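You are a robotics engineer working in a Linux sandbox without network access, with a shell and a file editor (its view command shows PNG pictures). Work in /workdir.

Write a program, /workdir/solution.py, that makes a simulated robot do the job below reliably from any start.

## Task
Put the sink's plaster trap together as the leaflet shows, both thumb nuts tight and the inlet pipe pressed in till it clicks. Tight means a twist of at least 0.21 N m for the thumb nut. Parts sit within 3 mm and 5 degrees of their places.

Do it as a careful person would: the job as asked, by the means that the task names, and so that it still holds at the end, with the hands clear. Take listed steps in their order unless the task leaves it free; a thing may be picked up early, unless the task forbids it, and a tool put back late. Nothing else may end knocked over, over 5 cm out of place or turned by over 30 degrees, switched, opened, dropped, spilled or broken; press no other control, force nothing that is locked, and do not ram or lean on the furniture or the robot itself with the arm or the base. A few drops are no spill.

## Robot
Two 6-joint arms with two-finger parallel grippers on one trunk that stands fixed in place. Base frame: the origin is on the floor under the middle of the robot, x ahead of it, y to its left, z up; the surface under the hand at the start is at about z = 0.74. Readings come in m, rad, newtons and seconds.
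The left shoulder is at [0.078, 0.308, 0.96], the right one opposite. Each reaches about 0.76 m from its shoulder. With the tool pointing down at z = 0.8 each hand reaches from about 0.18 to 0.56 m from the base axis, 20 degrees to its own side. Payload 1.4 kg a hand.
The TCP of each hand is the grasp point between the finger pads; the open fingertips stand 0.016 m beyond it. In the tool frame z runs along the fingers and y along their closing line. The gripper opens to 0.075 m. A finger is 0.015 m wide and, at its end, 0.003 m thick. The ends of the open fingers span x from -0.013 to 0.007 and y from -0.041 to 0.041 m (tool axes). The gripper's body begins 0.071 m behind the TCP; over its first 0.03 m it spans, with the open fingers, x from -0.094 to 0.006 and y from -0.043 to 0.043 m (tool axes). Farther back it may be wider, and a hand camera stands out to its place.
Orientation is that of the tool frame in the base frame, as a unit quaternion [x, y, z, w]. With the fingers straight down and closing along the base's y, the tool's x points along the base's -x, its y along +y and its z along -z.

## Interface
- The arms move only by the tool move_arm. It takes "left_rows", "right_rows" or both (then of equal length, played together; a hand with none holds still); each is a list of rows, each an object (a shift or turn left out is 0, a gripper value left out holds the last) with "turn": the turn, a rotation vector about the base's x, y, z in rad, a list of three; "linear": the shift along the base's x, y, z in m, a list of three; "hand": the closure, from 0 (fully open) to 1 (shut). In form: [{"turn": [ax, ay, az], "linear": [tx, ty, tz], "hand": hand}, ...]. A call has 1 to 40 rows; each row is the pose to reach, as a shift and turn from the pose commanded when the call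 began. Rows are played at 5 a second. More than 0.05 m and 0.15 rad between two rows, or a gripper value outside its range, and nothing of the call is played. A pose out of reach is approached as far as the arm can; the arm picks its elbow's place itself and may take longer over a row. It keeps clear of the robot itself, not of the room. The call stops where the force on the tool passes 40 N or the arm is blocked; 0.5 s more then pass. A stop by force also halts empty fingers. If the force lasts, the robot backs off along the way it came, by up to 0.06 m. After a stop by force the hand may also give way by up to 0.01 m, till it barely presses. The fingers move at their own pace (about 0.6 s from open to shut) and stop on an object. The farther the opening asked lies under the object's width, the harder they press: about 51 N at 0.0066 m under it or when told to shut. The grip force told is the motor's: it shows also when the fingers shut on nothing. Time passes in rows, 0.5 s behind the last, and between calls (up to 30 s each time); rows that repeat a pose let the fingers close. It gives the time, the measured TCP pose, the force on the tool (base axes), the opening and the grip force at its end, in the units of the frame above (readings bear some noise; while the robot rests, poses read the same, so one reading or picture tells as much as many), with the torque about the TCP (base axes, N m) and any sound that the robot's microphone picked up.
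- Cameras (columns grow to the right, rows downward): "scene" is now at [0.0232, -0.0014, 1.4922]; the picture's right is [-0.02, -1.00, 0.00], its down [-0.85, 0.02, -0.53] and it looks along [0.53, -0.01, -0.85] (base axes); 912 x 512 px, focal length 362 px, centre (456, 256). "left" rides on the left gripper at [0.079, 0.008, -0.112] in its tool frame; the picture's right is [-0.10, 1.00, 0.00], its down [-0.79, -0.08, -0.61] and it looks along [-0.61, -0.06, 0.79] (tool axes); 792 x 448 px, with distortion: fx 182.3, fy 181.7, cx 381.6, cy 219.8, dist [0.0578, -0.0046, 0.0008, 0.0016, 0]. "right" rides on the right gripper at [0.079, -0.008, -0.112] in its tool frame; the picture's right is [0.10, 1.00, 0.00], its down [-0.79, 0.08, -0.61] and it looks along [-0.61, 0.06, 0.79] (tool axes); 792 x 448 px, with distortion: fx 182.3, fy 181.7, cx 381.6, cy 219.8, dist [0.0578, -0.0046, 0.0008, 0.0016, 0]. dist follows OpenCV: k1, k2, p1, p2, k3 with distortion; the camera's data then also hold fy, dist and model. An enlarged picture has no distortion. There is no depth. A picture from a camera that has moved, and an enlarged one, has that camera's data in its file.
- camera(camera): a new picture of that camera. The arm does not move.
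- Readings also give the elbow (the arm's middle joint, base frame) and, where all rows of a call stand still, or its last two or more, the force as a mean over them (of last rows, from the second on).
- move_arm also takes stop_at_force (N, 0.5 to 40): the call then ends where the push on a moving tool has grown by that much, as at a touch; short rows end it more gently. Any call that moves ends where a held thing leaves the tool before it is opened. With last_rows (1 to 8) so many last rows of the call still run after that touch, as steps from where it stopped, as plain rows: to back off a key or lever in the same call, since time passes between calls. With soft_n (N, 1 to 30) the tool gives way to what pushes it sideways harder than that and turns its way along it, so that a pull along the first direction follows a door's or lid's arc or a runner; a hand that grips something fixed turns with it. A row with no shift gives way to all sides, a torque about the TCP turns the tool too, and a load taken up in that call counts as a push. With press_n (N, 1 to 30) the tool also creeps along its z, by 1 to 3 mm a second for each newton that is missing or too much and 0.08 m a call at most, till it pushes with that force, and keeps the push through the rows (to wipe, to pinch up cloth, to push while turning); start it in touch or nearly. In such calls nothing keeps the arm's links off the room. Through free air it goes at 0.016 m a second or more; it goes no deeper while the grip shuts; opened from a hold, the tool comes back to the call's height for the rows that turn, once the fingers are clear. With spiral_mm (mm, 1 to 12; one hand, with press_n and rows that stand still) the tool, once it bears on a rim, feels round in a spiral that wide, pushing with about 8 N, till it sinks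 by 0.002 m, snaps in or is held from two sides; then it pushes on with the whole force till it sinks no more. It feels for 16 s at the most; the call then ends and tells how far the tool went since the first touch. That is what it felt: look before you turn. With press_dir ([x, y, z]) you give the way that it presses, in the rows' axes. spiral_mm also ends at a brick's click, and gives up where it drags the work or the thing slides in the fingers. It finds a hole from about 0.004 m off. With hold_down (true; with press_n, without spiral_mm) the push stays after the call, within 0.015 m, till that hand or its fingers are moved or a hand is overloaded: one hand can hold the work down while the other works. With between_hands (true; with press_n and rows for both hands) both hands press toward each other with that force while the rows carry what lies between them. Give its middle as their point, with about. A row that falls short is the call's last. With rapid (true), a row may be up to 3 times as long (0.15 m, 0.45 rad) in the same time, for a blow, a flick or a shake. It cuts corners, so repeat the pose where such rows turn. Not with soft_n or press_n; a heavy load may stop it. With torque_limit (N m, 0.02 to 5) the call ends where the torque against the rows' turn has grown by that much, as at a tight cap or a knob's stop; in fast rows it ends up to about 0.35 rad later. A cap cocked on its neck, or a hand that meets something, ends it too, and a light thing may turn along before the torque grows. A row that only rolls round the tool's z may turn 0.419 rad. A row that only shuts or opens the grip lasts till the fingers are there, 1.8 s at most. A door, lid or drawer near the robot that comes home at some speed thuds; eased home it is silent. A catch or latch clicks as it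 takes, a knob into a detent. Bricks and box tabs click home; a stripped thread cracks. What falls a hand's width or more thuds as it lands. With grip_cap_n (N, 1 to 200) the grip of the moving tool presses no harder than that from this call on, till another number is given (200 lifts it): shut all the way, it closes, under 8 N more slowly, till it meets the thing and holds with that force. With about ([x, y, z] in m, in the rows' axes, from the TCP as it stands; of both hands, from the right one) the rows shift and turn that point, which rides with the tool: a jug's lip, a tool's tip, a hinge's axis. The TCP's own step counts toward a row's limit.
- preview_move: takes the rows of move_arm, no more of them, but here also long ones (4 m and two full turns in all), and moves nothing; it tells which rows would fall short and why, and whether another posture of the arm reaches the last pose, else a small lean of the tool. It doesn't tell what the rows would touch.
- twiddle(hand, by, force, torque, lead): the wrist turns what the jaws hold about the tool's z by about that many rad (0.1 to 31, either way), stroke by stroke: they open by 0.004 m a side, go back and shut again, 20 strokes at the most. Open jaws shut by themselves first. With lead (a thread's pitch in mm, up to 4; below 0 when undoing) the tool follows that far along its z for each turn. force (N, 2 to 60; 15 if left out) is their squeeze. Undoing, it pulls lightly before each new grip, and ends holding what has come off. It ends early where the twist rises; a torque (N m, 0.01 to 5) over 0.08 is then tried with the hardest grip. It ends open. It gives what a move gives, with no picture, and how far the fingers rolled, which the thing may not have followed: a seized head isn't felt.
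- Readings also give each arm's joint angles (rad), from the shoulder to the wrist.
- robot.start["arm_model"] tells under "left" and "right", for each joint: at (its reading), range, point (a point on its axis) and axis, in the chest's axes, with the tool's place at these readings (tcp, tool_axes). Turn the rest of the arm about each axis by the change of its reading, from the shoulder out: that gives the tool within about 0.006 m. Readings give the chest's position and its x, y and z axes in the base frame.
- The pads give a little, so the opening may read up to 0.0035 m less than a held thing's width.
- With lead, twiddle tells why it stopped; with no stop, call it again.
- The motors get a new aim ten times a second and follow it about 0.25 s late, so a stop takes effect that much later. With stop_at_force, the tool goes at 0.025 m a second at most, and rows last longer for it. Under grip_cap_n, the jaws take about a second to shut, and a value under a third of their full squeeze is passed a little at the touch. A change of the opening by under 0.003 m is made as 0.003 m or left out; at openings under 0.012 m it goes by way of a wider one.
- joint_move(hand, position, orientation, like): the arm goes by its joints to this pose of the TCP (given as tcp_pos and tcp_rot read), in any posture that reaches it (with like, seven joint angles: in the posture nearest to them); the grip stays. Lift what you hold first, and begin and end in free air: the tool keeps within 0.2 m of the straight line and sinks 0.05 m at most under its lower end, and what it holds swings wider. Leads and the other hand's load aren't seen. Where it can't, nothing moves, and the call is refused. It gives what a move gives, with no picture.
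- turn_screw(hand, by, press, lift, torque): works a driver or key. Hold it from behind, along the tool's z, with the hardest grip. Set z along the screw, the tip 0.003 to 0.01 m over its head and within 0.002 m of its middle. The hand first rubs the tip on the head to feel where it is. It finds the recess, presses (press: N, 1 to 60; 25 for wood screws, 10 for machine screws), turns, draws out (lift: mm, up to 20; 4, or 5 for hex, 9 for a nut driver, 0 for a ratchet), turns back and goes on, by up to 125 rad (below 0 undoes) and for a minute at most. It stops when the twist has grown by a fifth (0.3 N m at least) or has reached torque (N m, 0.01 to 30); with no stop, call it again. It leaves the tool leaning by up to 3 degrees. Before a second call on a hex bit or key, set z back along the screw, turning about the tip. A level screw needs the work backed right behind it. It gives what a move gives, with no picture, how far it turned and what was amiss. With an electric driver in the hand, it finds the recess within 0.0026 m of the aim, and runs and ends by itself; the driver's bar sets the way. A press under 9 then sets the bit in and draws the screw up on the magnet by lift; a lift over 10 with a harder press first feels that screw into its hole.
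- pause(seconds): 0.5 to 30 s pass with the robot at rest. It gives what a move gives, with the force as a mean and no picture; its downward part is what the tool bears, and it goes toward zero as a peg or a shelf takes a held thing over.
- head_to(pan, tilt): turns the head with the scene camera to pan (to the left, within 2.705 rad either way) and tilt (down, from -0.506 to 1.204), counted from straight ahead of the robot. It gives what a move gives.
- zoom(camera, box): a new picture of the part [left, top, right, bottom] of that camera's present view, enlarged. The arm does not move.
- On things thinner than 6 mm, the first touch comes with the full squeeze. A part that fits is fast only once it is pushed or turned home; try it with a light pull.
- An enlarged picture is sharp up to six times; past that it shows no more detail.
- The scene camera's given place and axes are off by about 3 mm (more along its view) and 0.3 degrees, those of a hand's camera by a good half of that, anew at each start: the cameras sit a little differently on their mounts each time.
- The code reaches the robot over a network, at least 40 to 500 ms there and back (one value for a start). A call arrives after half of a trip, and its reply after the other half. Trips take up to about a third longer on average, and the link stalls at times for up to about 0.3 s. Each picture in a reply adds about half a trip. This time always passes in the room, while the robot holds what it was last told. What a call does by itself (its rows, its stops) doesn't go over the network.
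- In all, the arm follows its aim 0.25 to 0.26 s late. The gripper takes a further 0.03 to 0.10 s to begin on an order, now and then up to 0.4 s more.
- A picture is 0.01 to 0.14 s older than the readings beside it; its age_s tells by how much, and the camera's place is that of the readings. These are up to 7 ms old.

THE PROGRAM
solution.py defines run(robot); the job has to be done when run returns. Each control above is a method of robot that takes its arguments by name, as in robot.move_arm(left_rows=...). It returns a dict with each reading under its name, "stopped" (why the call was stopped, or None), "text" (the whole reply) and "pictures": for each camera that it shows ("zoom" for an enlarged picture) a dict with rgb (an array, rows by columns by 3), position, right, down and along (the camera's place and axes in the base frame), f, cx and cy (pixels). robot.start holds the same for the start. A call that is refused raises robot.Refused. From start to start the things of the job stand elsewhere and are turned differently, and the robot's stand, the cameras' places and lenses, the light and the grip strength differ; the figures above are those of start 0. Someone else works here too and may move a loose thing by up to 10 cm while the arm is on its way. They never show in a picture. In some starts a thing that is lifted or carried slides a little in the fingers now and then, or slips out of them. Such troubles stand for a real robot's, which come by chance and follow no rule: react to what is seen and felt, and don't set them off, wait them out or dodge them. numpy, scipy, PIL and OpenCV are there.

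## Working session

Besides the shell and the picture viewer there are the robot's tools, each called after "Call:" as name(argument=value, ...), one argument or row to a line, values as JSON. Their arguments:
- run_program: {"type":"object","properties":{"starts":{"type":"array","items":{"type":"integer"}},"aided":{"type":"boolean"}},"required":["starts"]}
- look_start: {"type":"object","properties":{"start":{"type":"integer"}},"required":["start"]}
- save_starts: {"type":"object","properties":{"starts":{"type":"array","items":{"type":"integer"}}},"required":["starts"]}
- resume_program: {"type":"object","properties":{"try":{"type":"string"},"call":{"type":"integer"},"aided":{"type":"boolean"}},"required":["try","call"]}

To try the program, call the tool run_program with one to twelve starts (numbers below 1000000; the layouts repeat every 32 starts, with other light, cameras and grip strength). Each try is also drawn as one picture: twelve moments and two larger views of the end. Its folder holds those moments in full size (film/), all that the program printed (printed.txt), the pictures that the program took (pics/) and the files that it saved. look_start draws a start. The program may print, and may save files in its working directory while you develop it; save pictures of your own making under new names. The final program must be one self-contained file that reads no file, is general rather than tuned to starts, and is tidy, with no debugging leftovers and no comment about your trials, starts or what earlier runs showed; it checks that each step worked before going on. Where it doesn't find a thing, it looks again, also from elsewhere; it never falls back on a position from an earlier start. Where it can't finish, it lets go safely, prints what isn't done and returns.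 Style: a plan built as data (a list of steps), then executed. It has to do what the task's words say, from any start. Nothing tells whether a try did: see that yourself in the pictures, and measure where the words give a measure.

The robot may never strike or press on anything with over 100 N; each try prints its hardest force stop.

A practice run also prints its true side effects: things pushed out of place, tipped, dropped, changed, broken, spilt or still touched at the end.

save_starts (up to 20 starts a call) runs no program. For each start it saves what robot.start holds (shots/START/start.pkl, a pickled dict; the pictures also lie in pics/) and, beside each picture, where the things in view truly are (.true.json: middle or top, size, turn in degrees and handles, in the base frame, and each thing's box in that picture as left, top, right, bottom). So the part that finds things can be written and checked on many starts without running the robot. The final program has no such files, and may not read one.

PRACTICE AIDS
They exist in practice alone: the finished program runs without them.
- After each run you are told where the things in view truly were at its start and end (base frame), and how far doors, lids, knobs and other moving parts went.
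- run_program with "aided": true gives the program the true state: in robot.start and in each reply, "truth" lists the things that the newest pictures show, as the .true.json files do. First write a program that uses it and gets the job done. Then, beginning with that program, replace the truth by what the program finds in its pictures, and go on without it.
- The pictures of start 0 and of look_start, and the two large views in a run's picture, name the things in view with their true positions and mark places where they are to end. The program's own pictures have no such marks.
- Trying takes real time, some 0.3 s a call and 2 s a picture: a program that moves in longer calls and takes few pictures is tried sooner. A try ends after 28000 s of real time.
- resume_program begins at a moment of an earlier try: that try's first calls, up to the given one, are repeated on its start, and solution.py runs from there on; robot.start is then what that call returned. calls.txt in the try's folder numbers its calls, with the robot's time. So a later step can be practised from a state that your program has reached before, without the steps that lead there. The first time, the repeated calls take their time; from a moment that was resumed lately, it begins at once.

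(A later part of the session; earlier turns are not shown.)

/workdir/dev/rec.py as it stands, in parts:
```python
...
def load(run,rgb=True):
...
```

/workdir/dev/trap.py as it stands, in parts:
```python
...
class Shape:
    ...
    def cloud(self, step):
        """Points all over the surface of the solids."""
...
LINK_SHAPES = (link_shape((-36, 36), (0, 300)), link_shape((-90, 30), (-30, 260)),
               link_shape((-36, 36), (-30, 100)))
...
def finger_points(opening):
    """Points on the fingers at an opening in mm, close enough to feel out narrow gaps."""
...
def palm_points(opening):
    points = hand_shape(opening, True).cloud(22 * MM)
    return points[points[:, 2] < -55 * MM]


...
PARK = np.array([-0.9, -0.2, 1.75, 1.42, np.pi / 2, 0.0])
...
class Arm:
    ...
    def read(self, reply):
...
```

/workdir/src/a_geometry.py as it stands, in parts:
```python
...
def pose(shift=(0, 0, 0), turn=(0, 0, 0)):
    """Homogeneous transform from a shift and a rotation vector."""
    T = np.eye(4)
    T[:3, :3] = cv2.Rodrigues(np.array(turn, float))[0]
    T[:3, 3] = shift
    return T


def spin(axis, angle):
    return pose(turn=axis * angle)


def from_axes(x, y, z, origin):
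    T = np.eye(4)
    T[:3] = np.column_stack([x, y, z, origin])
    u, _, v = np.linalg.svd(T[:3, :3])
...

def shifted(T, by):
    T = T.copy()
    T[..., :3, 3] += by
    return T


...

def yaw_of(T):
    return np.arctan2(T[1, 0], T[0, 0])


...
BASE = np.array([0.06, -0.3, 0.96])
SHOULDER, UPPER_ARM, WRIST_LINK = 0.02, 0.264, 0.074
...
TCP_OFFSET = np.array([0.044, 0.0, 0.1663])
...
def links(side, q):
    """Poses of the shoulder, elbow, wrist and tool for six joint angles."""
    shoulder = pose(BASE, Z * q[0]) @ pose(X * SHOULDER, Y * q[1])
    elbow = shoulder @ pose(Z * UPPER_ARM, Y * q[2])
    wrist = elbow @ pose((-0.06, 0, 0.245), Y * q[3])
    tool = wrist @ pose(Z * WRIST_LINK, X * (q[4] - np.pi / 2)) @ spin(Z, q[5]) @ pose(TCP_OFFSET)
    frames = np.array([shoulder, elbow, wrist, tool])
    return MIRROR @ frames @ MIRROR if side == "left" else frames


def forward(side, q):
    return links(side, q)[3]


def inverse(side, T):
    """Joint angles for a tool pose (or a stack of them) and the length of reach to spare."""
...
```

```bash
cd /workdir && cat src/e_arm.py src/f_world.py
```

```text
# ---------------------------------------------------------------- arms

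FULL_OPENING = 0.075
FRICTION = np.array([0.18, 0.75, 0.55, 0.3, 0.28, 0.33]) * DEG
SHAKE = np.array([0.5, 1.5, -1.2, 0.8, 0.6, 0.7]) * DEG
PLAY = np.full(6, 0.2 * DEG)
PARK = np.array([-0.9, -0.2, 1.75, 1.42, np.pi / 2, 0.0])


def tucked(q):
    """The parking posture, turned to where the arm points at q."""
    return np.r_[q[0], PARK[1:]]


class Arm:
    """One arm. Joint angles are true ones: the readings plus the offsets that the cameras found."""

    def __init__(self, world, side):
        self.world, self.side, self.belief = world, side, world.belief
        self.belief.forget(side + " joints", np.full(6, 2 * DEG))
        self.belief.forget(side + " play", PLAY)
        self.belief.forget(side + " camera", spread(2, 0.25))
        self.read_joints = np.zeros(6)
        self.read(world.robot.start)
        self.lead = np.stack([np.zeros(6), FRICTION], 1)
        self.lead_covariance = np.tile(np.diag([0.1, 0.04]) * DEG ** 2, (6, 1, 1))
        self.resume()
        self.held = None

    def read(self, reply):
        self.reported = pose(reply[self.side + "_tcp_pos"],
                             Rotation.from_quat(reply[self.side + "_tcp_rot"]).as_rotvec())
        self.opening = reply[self.side + "_grip_width"]
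        joints = inverse(self.side, self.reported)[0]
        moved = np.linalg.norm(joints - self.read_joints)
        if moved > 0.006:
            self.belief.forget(self.side + " play", PLAY, 0.9 * np.exp(-moved / 0.5))
        self.read_joints = joints

    def offsets(self):
        return self.belief[self.side + " joints"] + self.belief[self.side + " play"]

    def joints(self):
        return self.read_joints + self.offsets()

    def links(self, q):
        return twist(self.belief["base"]) @ links(self.side, q)

    def pose(self):
        return self.links(self.joints())[3]

    def blocks(self):
        return ["base", self.side + " joints", self.side + " play"]

    def reach(self, T):
        """Joint angles for tool poses, the reach to spare and the room left to the joints' ends."""
        q, spare = inverse(self.side, inv(twist(self.belief["base"])) @ T)
        read = q - self.offsets()
        return q, spare, np.minimum(read - JOINT_MIN, JOINT_MAX - read).min(-1)

    def solve(self, T):
        q, spare, room = self.reach(T)
        if spare < 1 * MM or room < 0.01:
            raise Trouble(f"the {self.side} arm does not reach the place")
        return q

    def resume(self):
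        """Go on from where the arm is, after the robot has changed its own command."""
        self.commanded, self.aim, self.heading = self.reported, self.read_joints, np.zeros(6)
        self.lead[:, 0] = 0
        self.lead_covariance[:, 0, 0] += (0.5 * DEG) ** 2

    def play(self, poses, opening=None, **options):
        """Send poses, as the robot reads them, in as many rows and calls as they need."""
        rows = [self.commanded]
        for T in poses:
            last = rows[-1]
            count = int(max(np.divide(gap(last, T), (0.045, 0.14)))) + 1
            rows += [between(last, T, (k + 1) / count) for k in range(count)]
        hand = {} if opening is None else {"hand": float(np.clip(1 - opening / FULL_OPENING, 0, 1))}
        for first in range(1, len(rows), 40):
            batch, start = rows[first:first + 40], self.commanded
            turns = Rotation.from_matrix(np.array(batch)[:, :3, :3] @ start[:3, :3].T).as_rotvec()
            reply = self.world.call("move_arm", **options, **{self.side + "_rows": [
                {"linear": (T - start)[:3, 3].tolist(), "turn": turn.tolist(), **hand}
                for T, turn in zip(batch, turns)]})
            self.commanded = batch[-1]
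            if "out of reach" in reply["text"]:
                reply["stopped"] = reply["stopped"] or "out of reach"
            if reply["stopped"]:
                self.resume()
                break
        return reply

    def grip(self, opening, **options):
        return self.play([self.commanded], opening, **options)

    def command(self, aim, heading):
        q = aim + self.lead[:, 0] + self.lead[:, 1] * heading
        return forward(self.side, np.clip(q, JOINT_MIN + 0.015, JOINT_MAX - 0.015))

    def learn_lead(self, joints, noise):
        """Correct the sag and the friction of some joints from how far they stayed behind."""
        behind = inverse(self.side, self.commanded)[0] - self.read_joints
        for j in np.flatnonzero(joints):
            h = np.array([1, self.heading[j]])
            P = self.lead_covariance[j] + np.diag([0.08, 0.04]) ** 2 * DEG ** 2
            gain = P @ h / (h @ P @ h + noise ** 2)
            self.lead[j] += gain * np.clip(behind[j] - h @ self.lead[j], -DEG, DEG)
            self.lead_covariance[j] = P - np.outer(gain, h @ P)
        self.lead[:, 0] = np.clip(self.lead[:, 0], -2.5 * DEG, 2.5 * DEG)
        self.lead[:, 1] = np.clip(self.lead[:, 1], 0.4 * FRICTION, 2 * FRICTION)

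    def follow(self, path, free=True, **options):
        """Pass through joint angles, one a row, leading each joint by what friction holds it back."""
        poses, before = [], self.read_joints
        for aim in np.array(path) - self.offsets():
            self.heading = np.clip(self.heading + (aim - self.aim) / (0.15 * DEG), -1, 1)
            self.aim = aim
            poses.append(self.command(aim, self.heading))
        reply = self.play(poses, **options)
        if free:
            if reply["stopped"] or np.abs(self.aim - self.read_joints).max() > 3.5 * DEG:
                raise Trouble(f"the {self.side} arm was held up on its way")
            self.learn_lead((np.abs(self.heading) == 1) & (np.abs(self.aim - before) > DEG), 0.2 * DEG)
        return reply

    def go(self, waypoints, **options):
        """Move through joint angles, easing into each of them."""
        path = [self.aim + self.offsets()]
        for q in waypoints:
            start = path[-1]
            travel = np.divide(gap(forward(self.side, start), forward(self.side, q)), (0.04, 0.13))
            path += [start + (q - start) * share for share in eased(max(*travel, np.abs(q - start).max() / 0.13))]
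        return self.follow(path[1:], **options)

    def slide(self, T, pace=0.015, **options):
        """Move the tool in a straight line to T, by at most pace a row."""
        start = self.links(self.aim + self.offsets())[3]
        shares = eased(max(np.divide(gap(start, T), (pace, 5 * pace))))
        return self.follow([self.solve(between(start, T, share)) for share in shares], **options)

    def shake(self, poses, strengths):
        """Pass through poses with the joints shaken to and fro, so that friction cannot hold them off."""
        rows = []
        for k, (T, strength) in enumerate(zip(poses, strengths)):
            self.aim = self.solve(T) - self.offsets()
            rows.append(self.command(self.aim + SHAKE * strength * (-1) ** k, 0))
        self.heading = np.zeros(6)
        return self.play(rows + [self.command(self.aim, 0)])

    def settle(self, T, within, tries=4, strength=1.0):
        """Bring the tool to T in free air, with shakes that die away."""
        for _ in range(tries):
            if gap(self.pose(), T)[0] < within:
                break
            self.shake([T] * 16, np.linspace(strength, 0.15, 16))
            self.learn_lead(np.ones(6), 0.12 * DEG)


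def eased(steps):
    """Shares of a move that begins and ends slowly, and is no faster than one of so many even steps."""
    share = np.linspace(0, 1, int(1.5 * steps) + 3)[1:]
    return share ** 2 * (3 - 2 * share)
# ---------------------------------------------------------------- the room

WORK_AREA = ((0.17, -0.45), (0.85, 0.4))
MIDDLE = on_table(0.45, 0)
SEEN, FOUND = 0.25, 0.33


def turned(rest, step, upto=360):
    return [spin(Z, angle * DEG) @ rest for angle in np.arange(0, upto, step)]


def lying(shape, tilt):
    """The pose of a shape that lies over the table's origin, with its z tilted that far towards x."""
    T = spin(Y, tilt)
    T = shifted(T, -apply(T, shape.middle) * (1, 1, 0))
    return shifted(T, -Z * apply(T, shape.cloud(MM * 2))[:, 2].min())


def loose(shift, turn):
    """Deviations of a thing on the table that may be off by so many mm and degrees."""
    return spread((shift, shift, 0.2), (0.1, 0.1, turn))


def gripped(shift, turn):
    """Deviations of a thing between the pads, which leave it free only in their plane."""
    return spread((shift, 0.5, shift), (1, turn, 1))


class World:
    """The robot, and all that its cameras have told about itself and the things before it.

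    Places are those that the scene camera sees, once it has been levelled on the table.
    """

    def __init__(self, robot):
        self.robot, self.belief = robot, Belief()
        self.belief.forget("scene camera", spread((0, 0, 6), (0.35, 0.35, 0)))
        self.belief.forget("base", spread((8, 8, 1), (0.02, 0.02, 0.3)))
        self.arms = {side: Arm(self, side) for side in SIDES}
        self.lenses = {name: {**picture, "rgb": None, "size": np.array(picture["rgb"].shape[1::-1])}
                       for name, picture in robot.start["pictures"].items()}
        self.mounts = {name: View(name, picture).reported for name, picture in robot.start["pictures"].items()}
        for side, arm in self.arms.items():
            self.mounts[side] = inv(arm.reported) @ self.mounts[side]
        self.parts, self.sounds = [], []
        self.table = self.clutter = None

        upright = np.eye(4)
        self.tank = self.add("tank", tank_shape(), turned(upright, 5))
        self.lid = self.add("lid", lid_shape(), turned(upright, 5))
        self.weirs = [self.add(colour + " weir", weir_shape(colour), turned(pose(Z * RACK_FLOOR * MM), 6, 180))
                      for colour in SLOTS]
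        self.basket = self.add("basket", basket_shape(), [upright] + turned(lying(basket_shape(), 87 * DEG), 12))
        self.nuts = [self.add(name, nut_shape(), [upright]) for name in ("first nut", "second nut")]
        self.pipe = self.add("pipe", pipe_shape(), [upright, lying(pipe_shape(), np.pi)]
                             + turned(lying(pipe_shape(), 83 * DEG), 12))
        self.loose_parts = list(self.parts)
        self.rack = self.add("rack", rack_shape(), [])
        self.leaflet = self.add("leaflet", leaflet_shape(), [])

    def add(self, name, shape, rests):
        self.parts.append(Part(self.belief, name, shape, np.array(rests)))
        return self.parts[-1]

    def known(self, but=()):
        return [part for part in self.parts if part.local is not None and part not in but]

    def call(self, name, **arguments):
        reply = getattr(self.robot, name)(**arguments)
        if "t" in reply:
            for arm in self.arms.values():
                arm.read(reply)
        return reply

    # ---- pictures

    def camera_pose(self, camera, reported):
        error = twist(self.belief[camera + " camera"])
        if camera in self.arms:
            arm = self.arms[camera]
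            return arm.pose() @ inv(arm.reported) @ reported @ error
        return MIDDLE @ error @ inv(MIDDLE) @ reported

    def turn_head(self, pan, tilt):
        self.call("head_to", pan=pan, tilt=tilt)
        self.mounts["scene"] = self.wide_view().reported

    def wide_view(self):
        return View("scene", self.call("camera", camera="scene")["pictures"]["scene"])

    def picture(self, camera, points, margin=0.012):
        """An enlarged picture of the points and a margin round them."""
        lens, mount = self.lenses[camera], self.mounts[camera]
        T = self.camera_pose(camera, self.arms[camera].reported @ mount if camera in self.arms else mount)
        p = apply(inv(T), points)
        rays = np.clip(p[:, :2] / np.maximum(p[:, 2:], 0.03), -2, 2)
        rays *= 1 + lens.get("dist", [0])[0] * (rays ** 2).sum(1, keepdims=True)
        pixels = np.clip(rays * lens["f"] + (lens["cx"], lens["cy"]), 0, lens["size"])
        extent = np.ptp(pixels, axis=0) + 2 * margin * lens["f"] / max(p[:, 2].mean(), 0.05)
        half = lens["size"] / 2 * np.clip((extent / lens["size"]).max(), 1 / 6, 0.8)
        middle = np.clip((pixels.min(0) + pixels.max(0)) / 2, half, lens["size"] - half)
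        box = np.r_[middle - half, middle + half].round(1).tolist()
        return View(camera, self.call("zoom", camera=camera, box=box)["pictures"]["zoom"])

    def hider(self, view, but=()):
        """A test of which points, given in the camera's frame, lie behind known things or the arms."""
        solids = [(part.shape, part.pose()) for part in self.known(but)]
        for side, arm in self.arms.items():
            *frames, tool = arm.links(arm.joints())
            solids.append((hand_shape(round(arm.opening / MM), side != view.camera), tool))
            solids += [] if side == view.camera else zip(LINK_SHAPES, frames)
        camera = self.camera_pose(view.camera, view.reported)
        solids = [(shape, inv(T) @ camera) for shape, T in solids]
        return lambda points: np.any([shape.hides(apply(T, points), T[:3, 3]) for shape, T in solids], 0)

    def prediction(self, view, part):
        """The part's pose before the camera as a function of the belief, and the blocks it depends on."""
        names = [view.camera + " camera"] + part.blocks()
        names += self.arms[view.camera].blocks() if view.camera in self.arms else []
        return lambda: inv(self.camera_pose(view.camera, view.reported)) @ part.pose(), list(dict.fromkeys(names))

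    def fit(self, view, part):
        predict, names = self.prediction(view, part)
        covariance = 1.5 * self.belief.uncertainty(predict, names) + np.diag(spread(0.3, 0.15) ** 2)
        return fit_edges(view, part.shape, predict(), covariance, self.hider(view, [part]))

    def measure(self, view, part):
        """Learn from the part's edges in a picture, allowing that it has moved a little. True if it shows."""
        fit = self.fit(view, part)
        if fit is None or fit.shown < 0.2:
            return False
        if fit.support < 0.5 and part is not self.rack:
            covariance = self.belief.covariance.copy()
            self.belief.doubt(part.name, gripped(4, 6) if isinstance(part.parent, Arm) else
                              loose(5, 4) if part.parent is None else spread(3, 3))
            wider = self.fit(view, part)
            if wider and wider.support > max(SEEN, fit.support) + 0.06:
                fit = wider
            else:
                self.belief.covariance = covariance
        if fit.support > SEEN:
            self.belief.learn(*self.prediction(view, part), fit)
        return fit.support > SEEN

    def look(self, camera, parts, points=None, margin=0.012):
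        """Measure parts in one picture of them, or of the given points; returns those that show."""
        if points is None:
            points = np.vstack([apply(part.pose(), part.shape.cloud(0.02)) for part in parts])
        view = self.picture(camera, points, margin)
        return [part for part in parts if self.measure(view, part)]

    # ---- finding things

    def overview(self):
        (near, right), (far, left) = WORK_AREA
        return self.picture("scene", np.array(list(product((near, far), (right, left), (TABLE,)))))

    def explained(self, view, part, T):
        """Whether known things stand where the part would be at T, or would hide it."""
        marks = apply(inv(self.camera_pose(view.camera, view.reported)) @ T, np.vstack(list(part.shape.marks.values())))
        foot = apply(T, part.shape.middle) * (1, 1, 0) + Z * (TABLE + MM)
        others = [(other.shape, inv(other.pose())) for other in self.known([self.rack])]
        return self.hider(view)(marks).mean() > 0.85 or any(
            shape.hides(apply(back, [foot]), apply(back, foot + Z))[0] for shape, back in others)

    def adopt(self, view, part, T, fit):
        """Take a part to be where a fit has shown it."""
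        part.put(T, loose(30, 20))
        self.belief.learn(*self.prediction(view, part), fit)

    def find(self, search, part):
        """Try the likeliest poses in close pictures and keep the best, if any bears out."""
        part.local, best = None, None
        candidates = [(score, T) for score, T in search.candidates(part.shape, part.rests, 14)
                      if not self.explained(search.view, part, T)][:4]
        for score, T in candidates:
            if best and (score < 0.7 * candidates[0][0] or (best[2].support > 0.48 and part.shape.symmetry > 1)):
                break
            part.put(T, loose(search.cell / MM, 4))
            view = self.picture(search.view.camera, apply(T, part.shape.cloud(0.02)), 0.02)
            fit = self.fit(view, part)
            if fit and fit.shown > 0.25 and fit.support > (best[2].support if best else FOUND):
                best = view, T, fit
        part.local = None
        if best:
            self.adopt(best[0], part, *best[1:])

    def search(self, view, region=WORK_AREA, cell=3 * MM):
        return Search(view, self.camera_pose(view.camera, view.reported), region, cell)

    def find_fixtures(self, wide_view):
        """The rack is where the weirs stand in it, and the leaflet stands behind the tank."""
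        weirs = [weir for weir in self.weirs if weir.local is not None]
        T = on_table(*np.mean([weir.middle() for weir in weirs], 0)[:2], yaw_of(weirs[0].pose()))
        self.rack.put(T, loose(3, 1))
        view = self.picture("scene", apply(T, self.rack.shape.cloud(0.02)), 0.05)
        fit = self.fit(view, self.rack)
        if fit and fit.support > SEEN:
            self.adopt(view, self.rack, T, fit)
        behind = apply(self.tank.pose(), Y * 0.16)[:2]
        self.leaflet.rests = np.array([spin(Z, yaw_of(self.tank.pose()) + turn * DEG) @ spin(X, -LEAFLET_LEAN)
                                       for turn in range(-27, 28, 3)])
        self.find(self.search(wide_view, (behind - 0.135, behind + 0.135), 6 * MM), self.leaflet)

    def locate(self, view, parts):
        """Check loose parts in a picture, and search it for those that are not where they were."""
        missing = [part for part in parts if part.local is None or not self.measure(view, part)]
        for part in missing:
            part.local = None
        search = missing and self.search(view)
        for part in missing:
            self.find(search, part)

    def find_table(self, view):
        """The table top: a rectangle square to the rack, grown from round the parts till it meets an edge."""
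        frame = on_table(0, 0, yaw_of(self.rack.pose()))
        feet = apply(inv(frame), np.vstack([apply(part.pose(), part.shape.cloud(0.02)) for part in self.known()]))
        feet = feet[feet[:, 2] < 0.02, :2]
        bounds = np.array([feet.min(0), feet.max(0)])
        image, C = view.balanced(), inv(self.camera_pose(view.camera, view.reported)) @ frame
        grown = bounds.copy()
        for end, axis in product((0, 1), repeat=2):
            out = bounds[end, axis] + np.arange(-0.014, 0.15, 0.002) * (2 * end - 1)
            points = np.zeros((len(out), 120, 3))
            points[..., axis], points[..., 1 - axis] = out[:, None], np.linspace(*bounds[:, 1 - axis], 120)
            pixels = view.pixels(C, points).astype(np.float32)
            colours = cv2.remap(image, pixels, None, cv2.INTER_LINEAR, borderMode=cv2.BORDER_REPLICATE)
            step = np.percentile(np.abs(colours[3:] - colours[:-3]).max(2), 40, axis=1)
            unseen = view.shows(pixels[3:]).mean(1) < 0.5
            grown[end, axis] = out[np.append((step > 0.03) | unseen, True).argmax()]
        self.table = frame, grown

    def on_top(self, points, margin=0.0):
        frame, (low, high) = self.table
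        p = apply(inv(frame), points)[..., :2]
        return ((p > low + margin) & (p < high - margin)).all(-1)

    def find_clutter(self, view):
        """Spots of the table on which the picture shows something that is not a known part."""
        grid = np.stack(np.meshgrid(*(np.arange(low, high, 4 * MM) for low, high in zip(*WORK_AREA)),
                                    TABLE, indexing="ij"), -1)[:, :, 0]
        image = view.balanced()
        odd = (np.ptp(image, axis=2) > 0.2) | (image.max(2) < 0.35) | (view.slopes()[0] > 0.8)
        C = inv(self.camera_pose(view.camera, view.reported))
        odd = cv2.remap(cv2.blur(odd.astype(np.float32), (4, 4)), view.pixels(C, grid).astype(np.float32),
                        None, cv2.INTER_LINEAR) > 0.5
        odd &= self.on_top(grid, 0.012)
        near = ndimage.binary_dilation(odd, iterations=3)
        known = np.zeros_like(odd)
        known[near] = self.hider(view)(apply(C, grid[near]))
        self.clutter = grid[ndimage.binary_opening(odd & ~ndimage.binary_dilation(known, iterations=3), np.ones((2, 2)))]

    def take_stock(self):
        """With the arms out of the way, bring the places of all loose things up to date."""
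        view = self.overview()
        parts = [part for part in self.loose_parts if part.parent is None]
        if self.table is None:
            self.locate(view, [self.tank])
            self.locate(view, self.weirs)
            if self.tank.local is None or all(weir.local is None for weir in self.weirs):
                raise Trouble("the tank or the weirs are not to be seen")
            self.find_fixtures(self.wide_view())
            parts = [part for part in parts if part.local is None]
        self.locate(view, parts)
        if self.table is None:
            self.find_table(view)
        self.find_clutter(view)
```

View /workdir/start0/pics/000_scene.png

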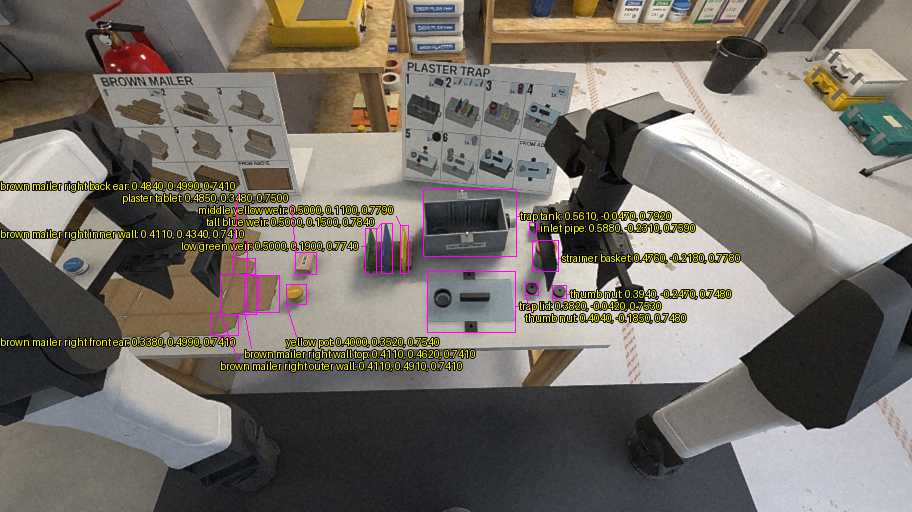

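```bash
cd /workdir && cat solution.py dev/hooks.py dev/rec.py dev/fake.py dev/tstock.py dev/build.py; for s in 3 5 7 13; do echo == $s; cat /tmp/009_start$s.txt | cut -c1-170 | head -60; done
```

```text
import os;os.environ['OMP_NUM_THREADS']='1'
import sys; sys.path.insert(0,'/workdir/dev')
from trap import *
import rec,hooks,time
DOWN=spin(Y,np.pi)
def tool(p,az,lean=0): return pose(p,Z*az*DEG)@spin(Y,-lean*DEG)@DOWN
def run(robot):
    sys.stdout=open('log.txt','w',buffering=1);os.mkdir('ov');hooks.install('ov')
    w=World(rec.Recorder(robot));t=time.time()
    for side,sg in(('right',-1),('left',1)):
        a=w.arms[side];a.go([tucked(a.joints()),PARK])
    v=w.turn_head(0.0,1.0)
    w.find_leaflet(v);print(time.time()-t)
    w.take_stock();w.find_rack();print(time.time()-t)
    v=w.take_stock();print(time.time()-t)
    for p in w.known():print(p.name,hooks.short(shifted(p.pose(),p.middle()-p.pose()[:3,3])))
    print(w.belief['scene camera']/spread(1,1))
"""Development logging and overlays, patched onto trap.py."""
import sys,time,pickle,os,numpy as np,cv2,trap
from trap import *
from PIL import Image
np.set_printoptions(precision=1,suppress=True,linewidth=170)
COUNT=[0];KEEP={'dir':None}
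def short(T): return '(%.1f %.1f %.1f y%.1f t%.1f)'%(*(T[:3,3]*1000),yaw_of(T)/DEG,tilt_of(T)/DEG)
def overlay(view,items,path):
    im=np.clip(view.rgb,0,255).astype(np.uint8).copy()
    for pixels,col in items:
        for u in pixels:
            if abs(u).max()<3000: cv2.circle(im,(int(u[0]*16),int(u[1]*16)),14,col,-1,cv2.LINE_AA,4)
    Image.fromarray(im).save(path,quality=88)
def install(save=None):
    KEEP['dir']=save
    fit0=World.fit;pic0=World.picture
    def picture(self,*a,**k):
        v=pic0(self,*a,**k);v.n=getattr(self.robot,'n',0);v.items=[];return v
    def fit(self,view,part):
        pred=self.prediction(view,part)[0]();f=fit0(self,view,part)
        if f is None: print('      fit #%d %s %s: none'%(getattr(view,'n',0),view.camera,part.name));return f
        m=part.shape.middle;d=(apply(f.C,m)-apply(pred,m))@self.camera_pose(view.camera,view.reported)[:3,:3].T
        print('      fit #%d %s %s: sup %.2f shown %.2f d %s r %.1f'%(getattr(view,'n',0),view.camera,part.name,f.support,f.shown,d*1000,part.shape.turn_between(pred,f.C)/DEG))
        if KEEP['dir'] and hasattr(view,'items'):
            view.items=[i for i in view.items if i[2] is not part]+[(edge_model(view,part.shape,f.C,self.hider(view,[part]))[0],(255,0,255) if f.support>SEEN else (255,0,0),part)]
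            overlay(view,[i[:2] for i in view.items],'%s/o%04d.jpg'%(KEEP['dir'],view.n))
        return f
    World.fit=fit;World.picture=picture
"""Recording and replaying proxies for the robot."""
import pickle,glob,os,numpy as np
from PIL import Image
def strip(r):
    r=dict(r)
    if r.get('pictures'): r['pictures']={k:{a:b for a,b in p.items() if a!='rgb'} for k,p in r['pictures'].items()}
    return r
class Recorder:
    def __init__(s,robot):
        s.robot=robot;s.start=robot.start;s.Refused=robot.Refused;s.f=open('rec.pkl','wb');s.n=0
        pickle.dump(('start',{},strip(robot.start)),s.f)
    def __getattr__(s,name):
        def call(**kw):
            try: r=getattr(s.robot,name)(**kw)
            except s.Refused as e:
                pickle.dump((name,kw,{'refused':str(e)}),s.f);s.f.flush();s.n+=1;raise
            pickle.dump((name,kw,strip(r)),s.f);s.f.flush();s.n+=1
            return r
        return call
def load(run,rgb=True):
    out=[];f=open(run+'/rec.pkl','rb')
    while True:
        try: out.append(pickle.load(f))
        except EOFError: break
    files=[f for f in sorted(glob.glob(run+'/pics/*.png'),key=lambda f:int(os.path.basename(f).split('_')[0])) if '/000_' not in f]
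    need=[p for n,kw,r in out[1:] for p in (r.get('pictures') or {}).values()]
    for p,f in zip(need[::-1],files[::-1]) if len(files)>=len(need) and os.path.exists(run+'/resumed') else zip(need,files): p['file']=f
    return out
def rgb(p): return np.array(Image.open(p['file']).convert('RGB'))
def filled(r):
    r=dict(r)
    if r.get('pictures'): r['pictures']={k:dict(p,rgb=rgb(p)) if 'file' in p else p for k,p in r['pictures'].items()}
    return r
"""A stand-in robot that serves crops of one logged overview, for testing the finding offline."""
import numpy as np,cv2,rec
class Fake:
    Refused=RuntimeError
    def __init__(s,run):
        L=rec.load(run);s.n=0
        pics=[(n,rec.filled(r)) for n,k,r in L[1:] if r.get('pictures')]
        s.wide=[r for n,r in pics if n=='camera'][0];s.over=[r for n,r in pics if n=='zoom'][0];s.truth=s.over.get('truth')
        s.start=dict([r for n,k,r in L if 't' in r][-1]);s.start['pictures']={c:dict(p,rgb=np.zeros((512,912,3) if c=='scene' else (448,792,3),np.uint8)) for c,p in L[0][2]['pictures'].items()}
    def head_to(s,**k): return s.start
    def camera(s,camera): s.n+=1;return s.wide
    def zoom(s,camera,box):
        s.n+=1;w=s.wide['pictures']['scene'];o=s.over['pictures']['zoom'];k=912/(box[2]-box[0])
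        p=dict(w,f=w['f']*k,cx=(w['cx']-box[0])*k,cy=(w['cy']-box[1])*k)
        def warp(q,mode):
            a=p['f']/q['f'];M=np.array([[a,0,p['cx']-.5-a*(q['cx']-.5)],[0,a,p['cy']-.5-a*(q['cy']-.5)]])
            return cv2.warpAffine(q['rgb'],M,(912,512),flags=cv2.INTER_CUBIC),cv2.warpAffine(np.ones((512,912),np.float32),M,(912,512))
        a,_=warp(w,0);b,m=warp(o,0);p['rgb']=np.where(m[...,None]>.99,b,a)
        return {'pictures':{'zoom':p}}
import os;os.environ['OMP_NUM_THREADS']='1'
import sys,time,pickle,io,contextlib
from trap import *
import hooks,fake
from PIL import Image
hooks.install()
for run in sys.argv[1:]:
    f=fake.Fake('/workdir/runs/'+run);w=World(f);t=time.time();buf=io.StringIO()
    with contextlib.redirect_stdout(buf):
        w.turn_head(0,1);w.take_stock()
    open('/tmp/'+run+'.txt','w').write(buf.getvalue())
    print(run,'%.0fs'%(time.time()-t),'missing',[p.name for p in w.parts if p.local is None],'table',w.table[1].ravel()*1000,'clutter',len(w.clutter),'leaflet',w.leaflet.local is not None and hooks.short(w.leaflet.pose()))
    v=w.overview();C=inv(w.camera_pose('scene',v.reported));fr,(lo,hi)=w.table
    ring=np.vstack([np.linspace(a,b,80) for a,b in(([*lo,0],[lo[0],hi[1],0]),([*lo,0],[hi[0],lo[1],0]),([*hi,0],[lo[0],hi[1],0]),([*hi,0],[hi[0],lo[1],0]))])
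    hooks.overlay(v,[(v.outline(p.shape,C@p.pose(),.006)[1],(255,0,255)) for p in w.known()]+[(v.pixels(C@fr,ring),(0,255,0)),(v.pixels(C,w.clutter),(0,0,255))],'/tmp/'+run+'.jpg')
    w.robot=None;pickle.dump(w,open('/tmp/'+run+'.pkl','wb'))
"""build.py [dev]: concatenates src/*.py into /workdir/dev/trap.py; with 'final' also into solution.py"""
import glob,sys
text='\n\n'.join(open(f).read().rstrip('\n')+'\n' for f in sorted(glob.glob('/workdir/src/*.py')))
open('/workdir/dev/trap.py','w').write(text)
if 'final' in sys.argv: open('/workdir/solution.py','w').write(text)
print(len(text.splitlines()),'lines')
== 3
      fit #3 scene tank: sup 0.45 shown 1.00 d [-1.   1.   1.1] r 2.0
      fit #4 scene tank: sup 0.29 shown 1.00 d [-1.1 -2.   1.3] r 1.9
      fit #5 scene blue weir: sup 0.47 shown 1.00 d [ 2.8 -1.3 -4. ] r 1.8
      fit #6 scene yellow weir: sup 0.46 shown 1.00 d [ 0.4 -0.4  0.7] r 0.4
      fit #7 scene green weir: sup 0.37 shown 1.00 d [1.8 0.4 0.2] r 0.7
      fit #9 scene rack: sup 0.46 shown 0.56 d [-0.3 -0.4 -1.1] r 1.0
      fit #10 scene leaflet: sup 0.27 shown 0.94 d [-9.7  1.2  2.7] r 0.5
      fit #11 scene leaflet: sup 0.21 shown 0.94 d [-3.4 -0.7  0.1] r 2.4
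      fit #12 scene leaflet: sup 0.16 shown 0.94 d [-5.6  1.7 -0.6] r 0.7
      fit #13 scene leaflet: sup 0.15 shown 1.00 d [-5.9 -0.7  0.6] r 1.0
      fit #14 scene lid: sup 0.54 shown 1.00 d [0.5 0.7 2. ] r 0.7
      fit #15 scene basket: sup 0.52 shown 1.00 d [ 1.3 -0.7 -1.9] r 0.7
      fit #16 scene first nut: sup 0.53 shown 1.00 d [-0.3 -0.3  0.3] r 0.6
      fit #17 scene second nut: sup 0.54 shown 1.00 d [0.  0.7 0.4] r 0.3
      fit #18 scene pipe: sup 0.29 shown 1.00 d [ 1.3 -1.   2.4] r 1.5
      fit #19 scene pipe: sup 0.25 shown 1.00 d [ 5.6 -1.7 -0.2] r 4.5
      fit #20 scene pipe: sup 0.36 shown 1.00 d [-2.2 -0.1  0.6] r 1.3
      fit #21 scene pipe: sup 0.24 shown 0.93 d [-0.4  3.  -2.5] r 1.6
== 5
      fit #3 scene tank: sup 0.48 shown 1.00 d [-1.9  1.8  2.3] r 1.1
      fit #4 scene blue weir: sup 0.45 shown 1.00 d [ 0.9 -1.6 -3.3] r 1.2
      fit #5 scene yellow weir: sup 0.57 shown 1.00 d [-1.4 -0.3 -0.1] r 0.4
      fit #6 scene green weir: sup 0.41 shown 1.00 d [ 2.  -0.1 -4.9] r 0.8
      fit #8 scene rack: sup 0.37 shown 0.50 d [ 4.1  0.7 -4.5] r 0.2
      fit #9 scene leaflet: sup 0.34 shown 0.96 d [-9.   2.6 -0.5] r 1.7
      fit #10 scene leaflet: sup 0.22 shown 0.97 d [-2.4  0.5 -0.2] r 2.2
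      fit #11 scene lid: sup 0.52 shown 1.00 d [-2.9  0.2  4.7] r 0.8
      fit #12 scene basket: sup 0.64 shown 1.00 d [ 2.7 -2.5  1.1] r 0.1
      fit #13 scene first nut: sup 0.51 shown 1.00 d [-0.2 -0.   0.8] r 0.6
      fit #14 scene second nut: sup 0.16 shown 1.00 d [ 1.3 -1.7  1.1] r 0.6
      fit #15 scene second nut: sup 0.09 shown 0.86 d [ 1.  -1.5  2. ] r 0.5
      fit #16 scene pipe: sup 0.26 shown 1.00 d [ 0.8 -0.9  3.3] r 9.6
      fit #17 scene pipe: sup 0.16 shown 0.48 d [ 0.3  2.6 -2.2] r 12.8
      fit #18 scene pipe: sup 0.07 shown 0.49 d [-2.8  4.4 -0.2] r 10.3
      fit #19 scene pipe: sup 0.17 shown 0.27 d [-6.6  2.1 -0.5] r 0.3
== 7
      fit #3 scene tank: sup 0.48 shown 1.00 d [ 2.7  0.1 -1.8] r 0.1
      fit #4 scene blue weir: sup 0.45 shown 1.00 d [ 0.3 -0.1 -4.6] r 1.1
      fit #5 scene yellow weir: sup 0.44 shown 1.00 d [ 1.9 -1.6 -1.7] r 1.7
      fit #6 scene green weir: sup 0.42 shown 1.00 d [ 3.1 -0.3 -1.3] r 0.5
      fit #8 scene rack: sup 0.31 shown 0.47 d [ 1.8  0.4 -1.6] r 0.4
      fit #9 scene leaflet: sup 0.29 shown 0.96 d [-7.1 -4.6  1.3] r 1.4
      fit #10 scene leaflet: sup 0.25 shown 0.98 d [-8.3 -2.7  0.5] r 1.3
      fit #11 scene leaflet: sup 0.22 shown 0.97 d [-4.4 -5.7 -1.8] r 1.4
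      fit #12 scene leaflet: sup 0.27 shown 0.98 d [-24.6  -3.7   4.1] r 9.7
      fit #13 scene lid: sup 0.47 shown 1.00 d [-0.8  1.2  4. ] r 0.8
      fit #14 scene basket: sup 0.44 shown 1.00 d [-1.1  0.9 -1.1] r 0.6
      fit #15 scene basket: sup 0.20 shown 1.00 d [-0.5 -1.6 -2.6] r 1.3
      fit #16 scene first nut: sup 0.48 shown 1.00 d [ 0.6 -0.6 -0.1] r 0.2
      fit #17 scene second nut: sup 0.55 shown 1.00 d [ 2.5 -1.6 -1.1] r 0.3
      fit #18 scene pipe: sup 0.49 shown 1.00 d [-1.3  0.8  0.1] r 0.5
== 13
      fit #3 scene tank: sup 0.45 shown 1.00 d [-1.5 -0.1  0.4] r 1.3
      fit #4 scene blue weir: sup 0.48 shown 1.00 d [-2.7 -1.1  0.9] r 0.9
      fit #5 scene yellow weir: sup 0.47 shown 1.00 d [-3.5 -1.5 -0.9] r 0.6
      fit #6 scene green weir: sup 0.38 shown 1.00 d [ 4.5  0.9 -3.5] r 1.2
      fit #8 scene rack: sup 0.39 shown 0.57 d [ 2.9  0.4 -3.1] r 1.0
      fit #9 scene leaflet: sup 0.30 shown 0.99 d [-4.5 -4.8  0.1] r 0.7
      fit #10 scene leaflet: sup 0.26 shown 0.99 d [-5.1 -6.7 -2.2] r 0.6
      fit #11 scene leaflet: sup 0.09 shown 1.00 d [ 2.  -2.3 -0.2] r 0.8
      fit #12 scene leaflet: sup 0.22 shown 0.99 d [ 9.7 -1.5  0.8] r 7.0
      fit #13 scene lid: sup 0.48 shown 1.00 d [-0.9  0.7  1.9] r 0.9
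      fit #14 scene basket: sup 0.53 shown 1.00 d [ 2.8 -0.1 -0.4] r 0.6
      fit #15 scene first nut: sup 0.54 shown 1.00 d [-2.1  1.3  0.6] r 0.5
      fit #16 scene second nut: sup 0.52 shown 1.00 d [ 3.4 -2.9  0.5] r 0.2
      fit #17 scene pipe: sup 0.26 shown 1.00 d [ 4.4  1.  -0.1] r 1.8
      fit #18 scene pipe: sup 0.40 shown 1.00 d [-1.6  3.7  0.7] r 2.7
      fit #19 scene pipe: sup 0.26 shown 1.00 d [-0.7 -0.4  0. ] r 2.3
      fit #20 scene pipe: sup 0.46 shown 1.00 d [-1.1 -1.3 -0.4] r 1.4
```

```bash
cd /workdir && python3 - <<'E'
import re
p='src/a_geometry.py';s=open(p).read()
s=s.replace('''def spin(axis, angle):
    return pose(turn=axis * angle)
''','''def spin(axis, angle):
    """A turn about an axis through the origin, or a stack of them for an array of angles."""
    x, y, z = axis
    K = np.array([[0, -z, y, 0], [z, 0, -x, 0], [-y, x, 0, 0], [0, 0, 0, 0]])
    angle = np.asarray(angle, float)[..., None, None]
    return np.eye(4) + np.sin(angle) * K + (1 - np.cos(angle)) * (K @ K)
''')
s=s.replace('''    """Poses of the shoulder, elbow, wrist and tool for six joint angles."""
    shoulder = pose(BASE, Z * q[0]) @ pose(X * SHOULDER, Y * q[1])
    elbow = shoulder @ pose(Z * UPPER_ARM, Y * q[2])
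    wrist = elbow @ pose((-0.06, 0, 0.245), Y * q[3])
    tool = wrist @ pose(Z * WRIST_LINK, X * (q[4] - np.pi / 2)) @ spin(Z, q[5]) @ pose(TCP_OFFSET)
''','''    """Poses of the shoulder, elbow, wrist and tool for six joint angles, or for rows of them."""
    q = np.transpose(q)
    shoulder = shifted(spin(Z, q[0]), BASE) @ shifted(spin(Y, q[1]), X * SHOULDER)
    elbow = shoulder @ shifted(spin(Y, q[2]), Z * UPPER_ARM)
    wrist = elbow @ shifted(spin(Y, q[3]), (-0.06, 0, 0.245))
    tool = wrist @ shifted(spin(X, q[4] - np.pi / 2), Z * WRIST_LINK) @ spin(Z, q[5]) @ pose(TCP_OFFSET)
''')
s=s.replace('''def shifted(T, by):
    T = T.copy()
    T[..., :3, 3] += by
    return T
''','''def shifted(T, by):
    T = T.copy()
    T[..., :3, 3] += by
    return T
''')
s=s.replace('''def yaw_of(T):
    return np.arctan2(T[1, 0], T[0, 0])
''','''def yaw_of(T):
    return np.arctan2(T[..., 1, 0], T[..., 0, 0])
''')
open(p,'w').write(s)
E
python3 dev/build.py && cd dev && python3 - <<'E'
from trap import *
import time
q=np.array([[.1,.3,1.5,.8,1.4,.3],[-.3,.5,1.2,.9,1.7,-.8]])
print(np.abs(inverse('left',forward('left',q))[0]-q).max(), links('left',q).shape)
t=time.time()
for i in range(1000): links('left',q[0])
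print(time.time()-t)
print(forward('right',PARK).round(3), len(finger_points(30)), len(palm_points(30)), [len(s.cloud(.036)) for s in LINK_SHAPES])
E
python3 - <<'E'
import json,glob
for s in range(16):
    f=glob.glob('/workdir/shots/%d/pics/*scene.true.json'%s)[0]
    d=json.load(open(f))
    if s==0: print(json.dumps(d)[:900])
E
```

```text
1162 lines
8.881784197001252e-16 (4, 2, 4, 4)
0.07761836051940918
[[-0.612  0.783  0.106  0.19 ]
 [ 0.772  0.622 -0.134 -0.464]
 [-0.171  0.    -0.985  1.04 ]
 [ 0.     0.     0.     1.   ]] 200 426 [128, 152, 68]
{"time_s": 0.0, "things": [{"name": "trap tank", "centre": [0.561, -0.047, 0.792], "size": [0.221, 0.152, 0.104], "yaw": -87.0, "tilt": 0, "foot_top_z": [0.74, 0.844], "box": [423, 189, 516, 256]}, {"name": "tall blue weir", "centre": [0.5, 0.15, 0.784], "size": [0.005, 0.094, 0.076], "yaw": -90.0, "tilt": 0, "foot_top_z": [0.746, 0.822], "box": [381, 223, 392, 273]}, {"name": "middle yellow weir", "centre": [0.5, 0.11, 0.779], "size": [0.005, 0.094, 0.066], "yaw": -90.0, "tilt": 0, "foot_top_z": [0.746, 0.812], "box": [400, 225, 408, 273]}, {"name": "low green weir", "centre": [0.5, 0.19, 0.774], "size": [0.005, 0.094, 0.056], "yaw": -90.0, "tilt": 0, "foot_top_z": [0.746, 0.802], "box": [365, 228, 376, 274]}, {"name": "strainer basket", "centre": [0.476, -0.218, 0.778], "size": [0.048, 0.048, 0.076], "yaw": -163.0, "tilt": 0, "foot_top_z": [0.74, 0.816], "box": [532, 240, 558, 271]}, {
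```

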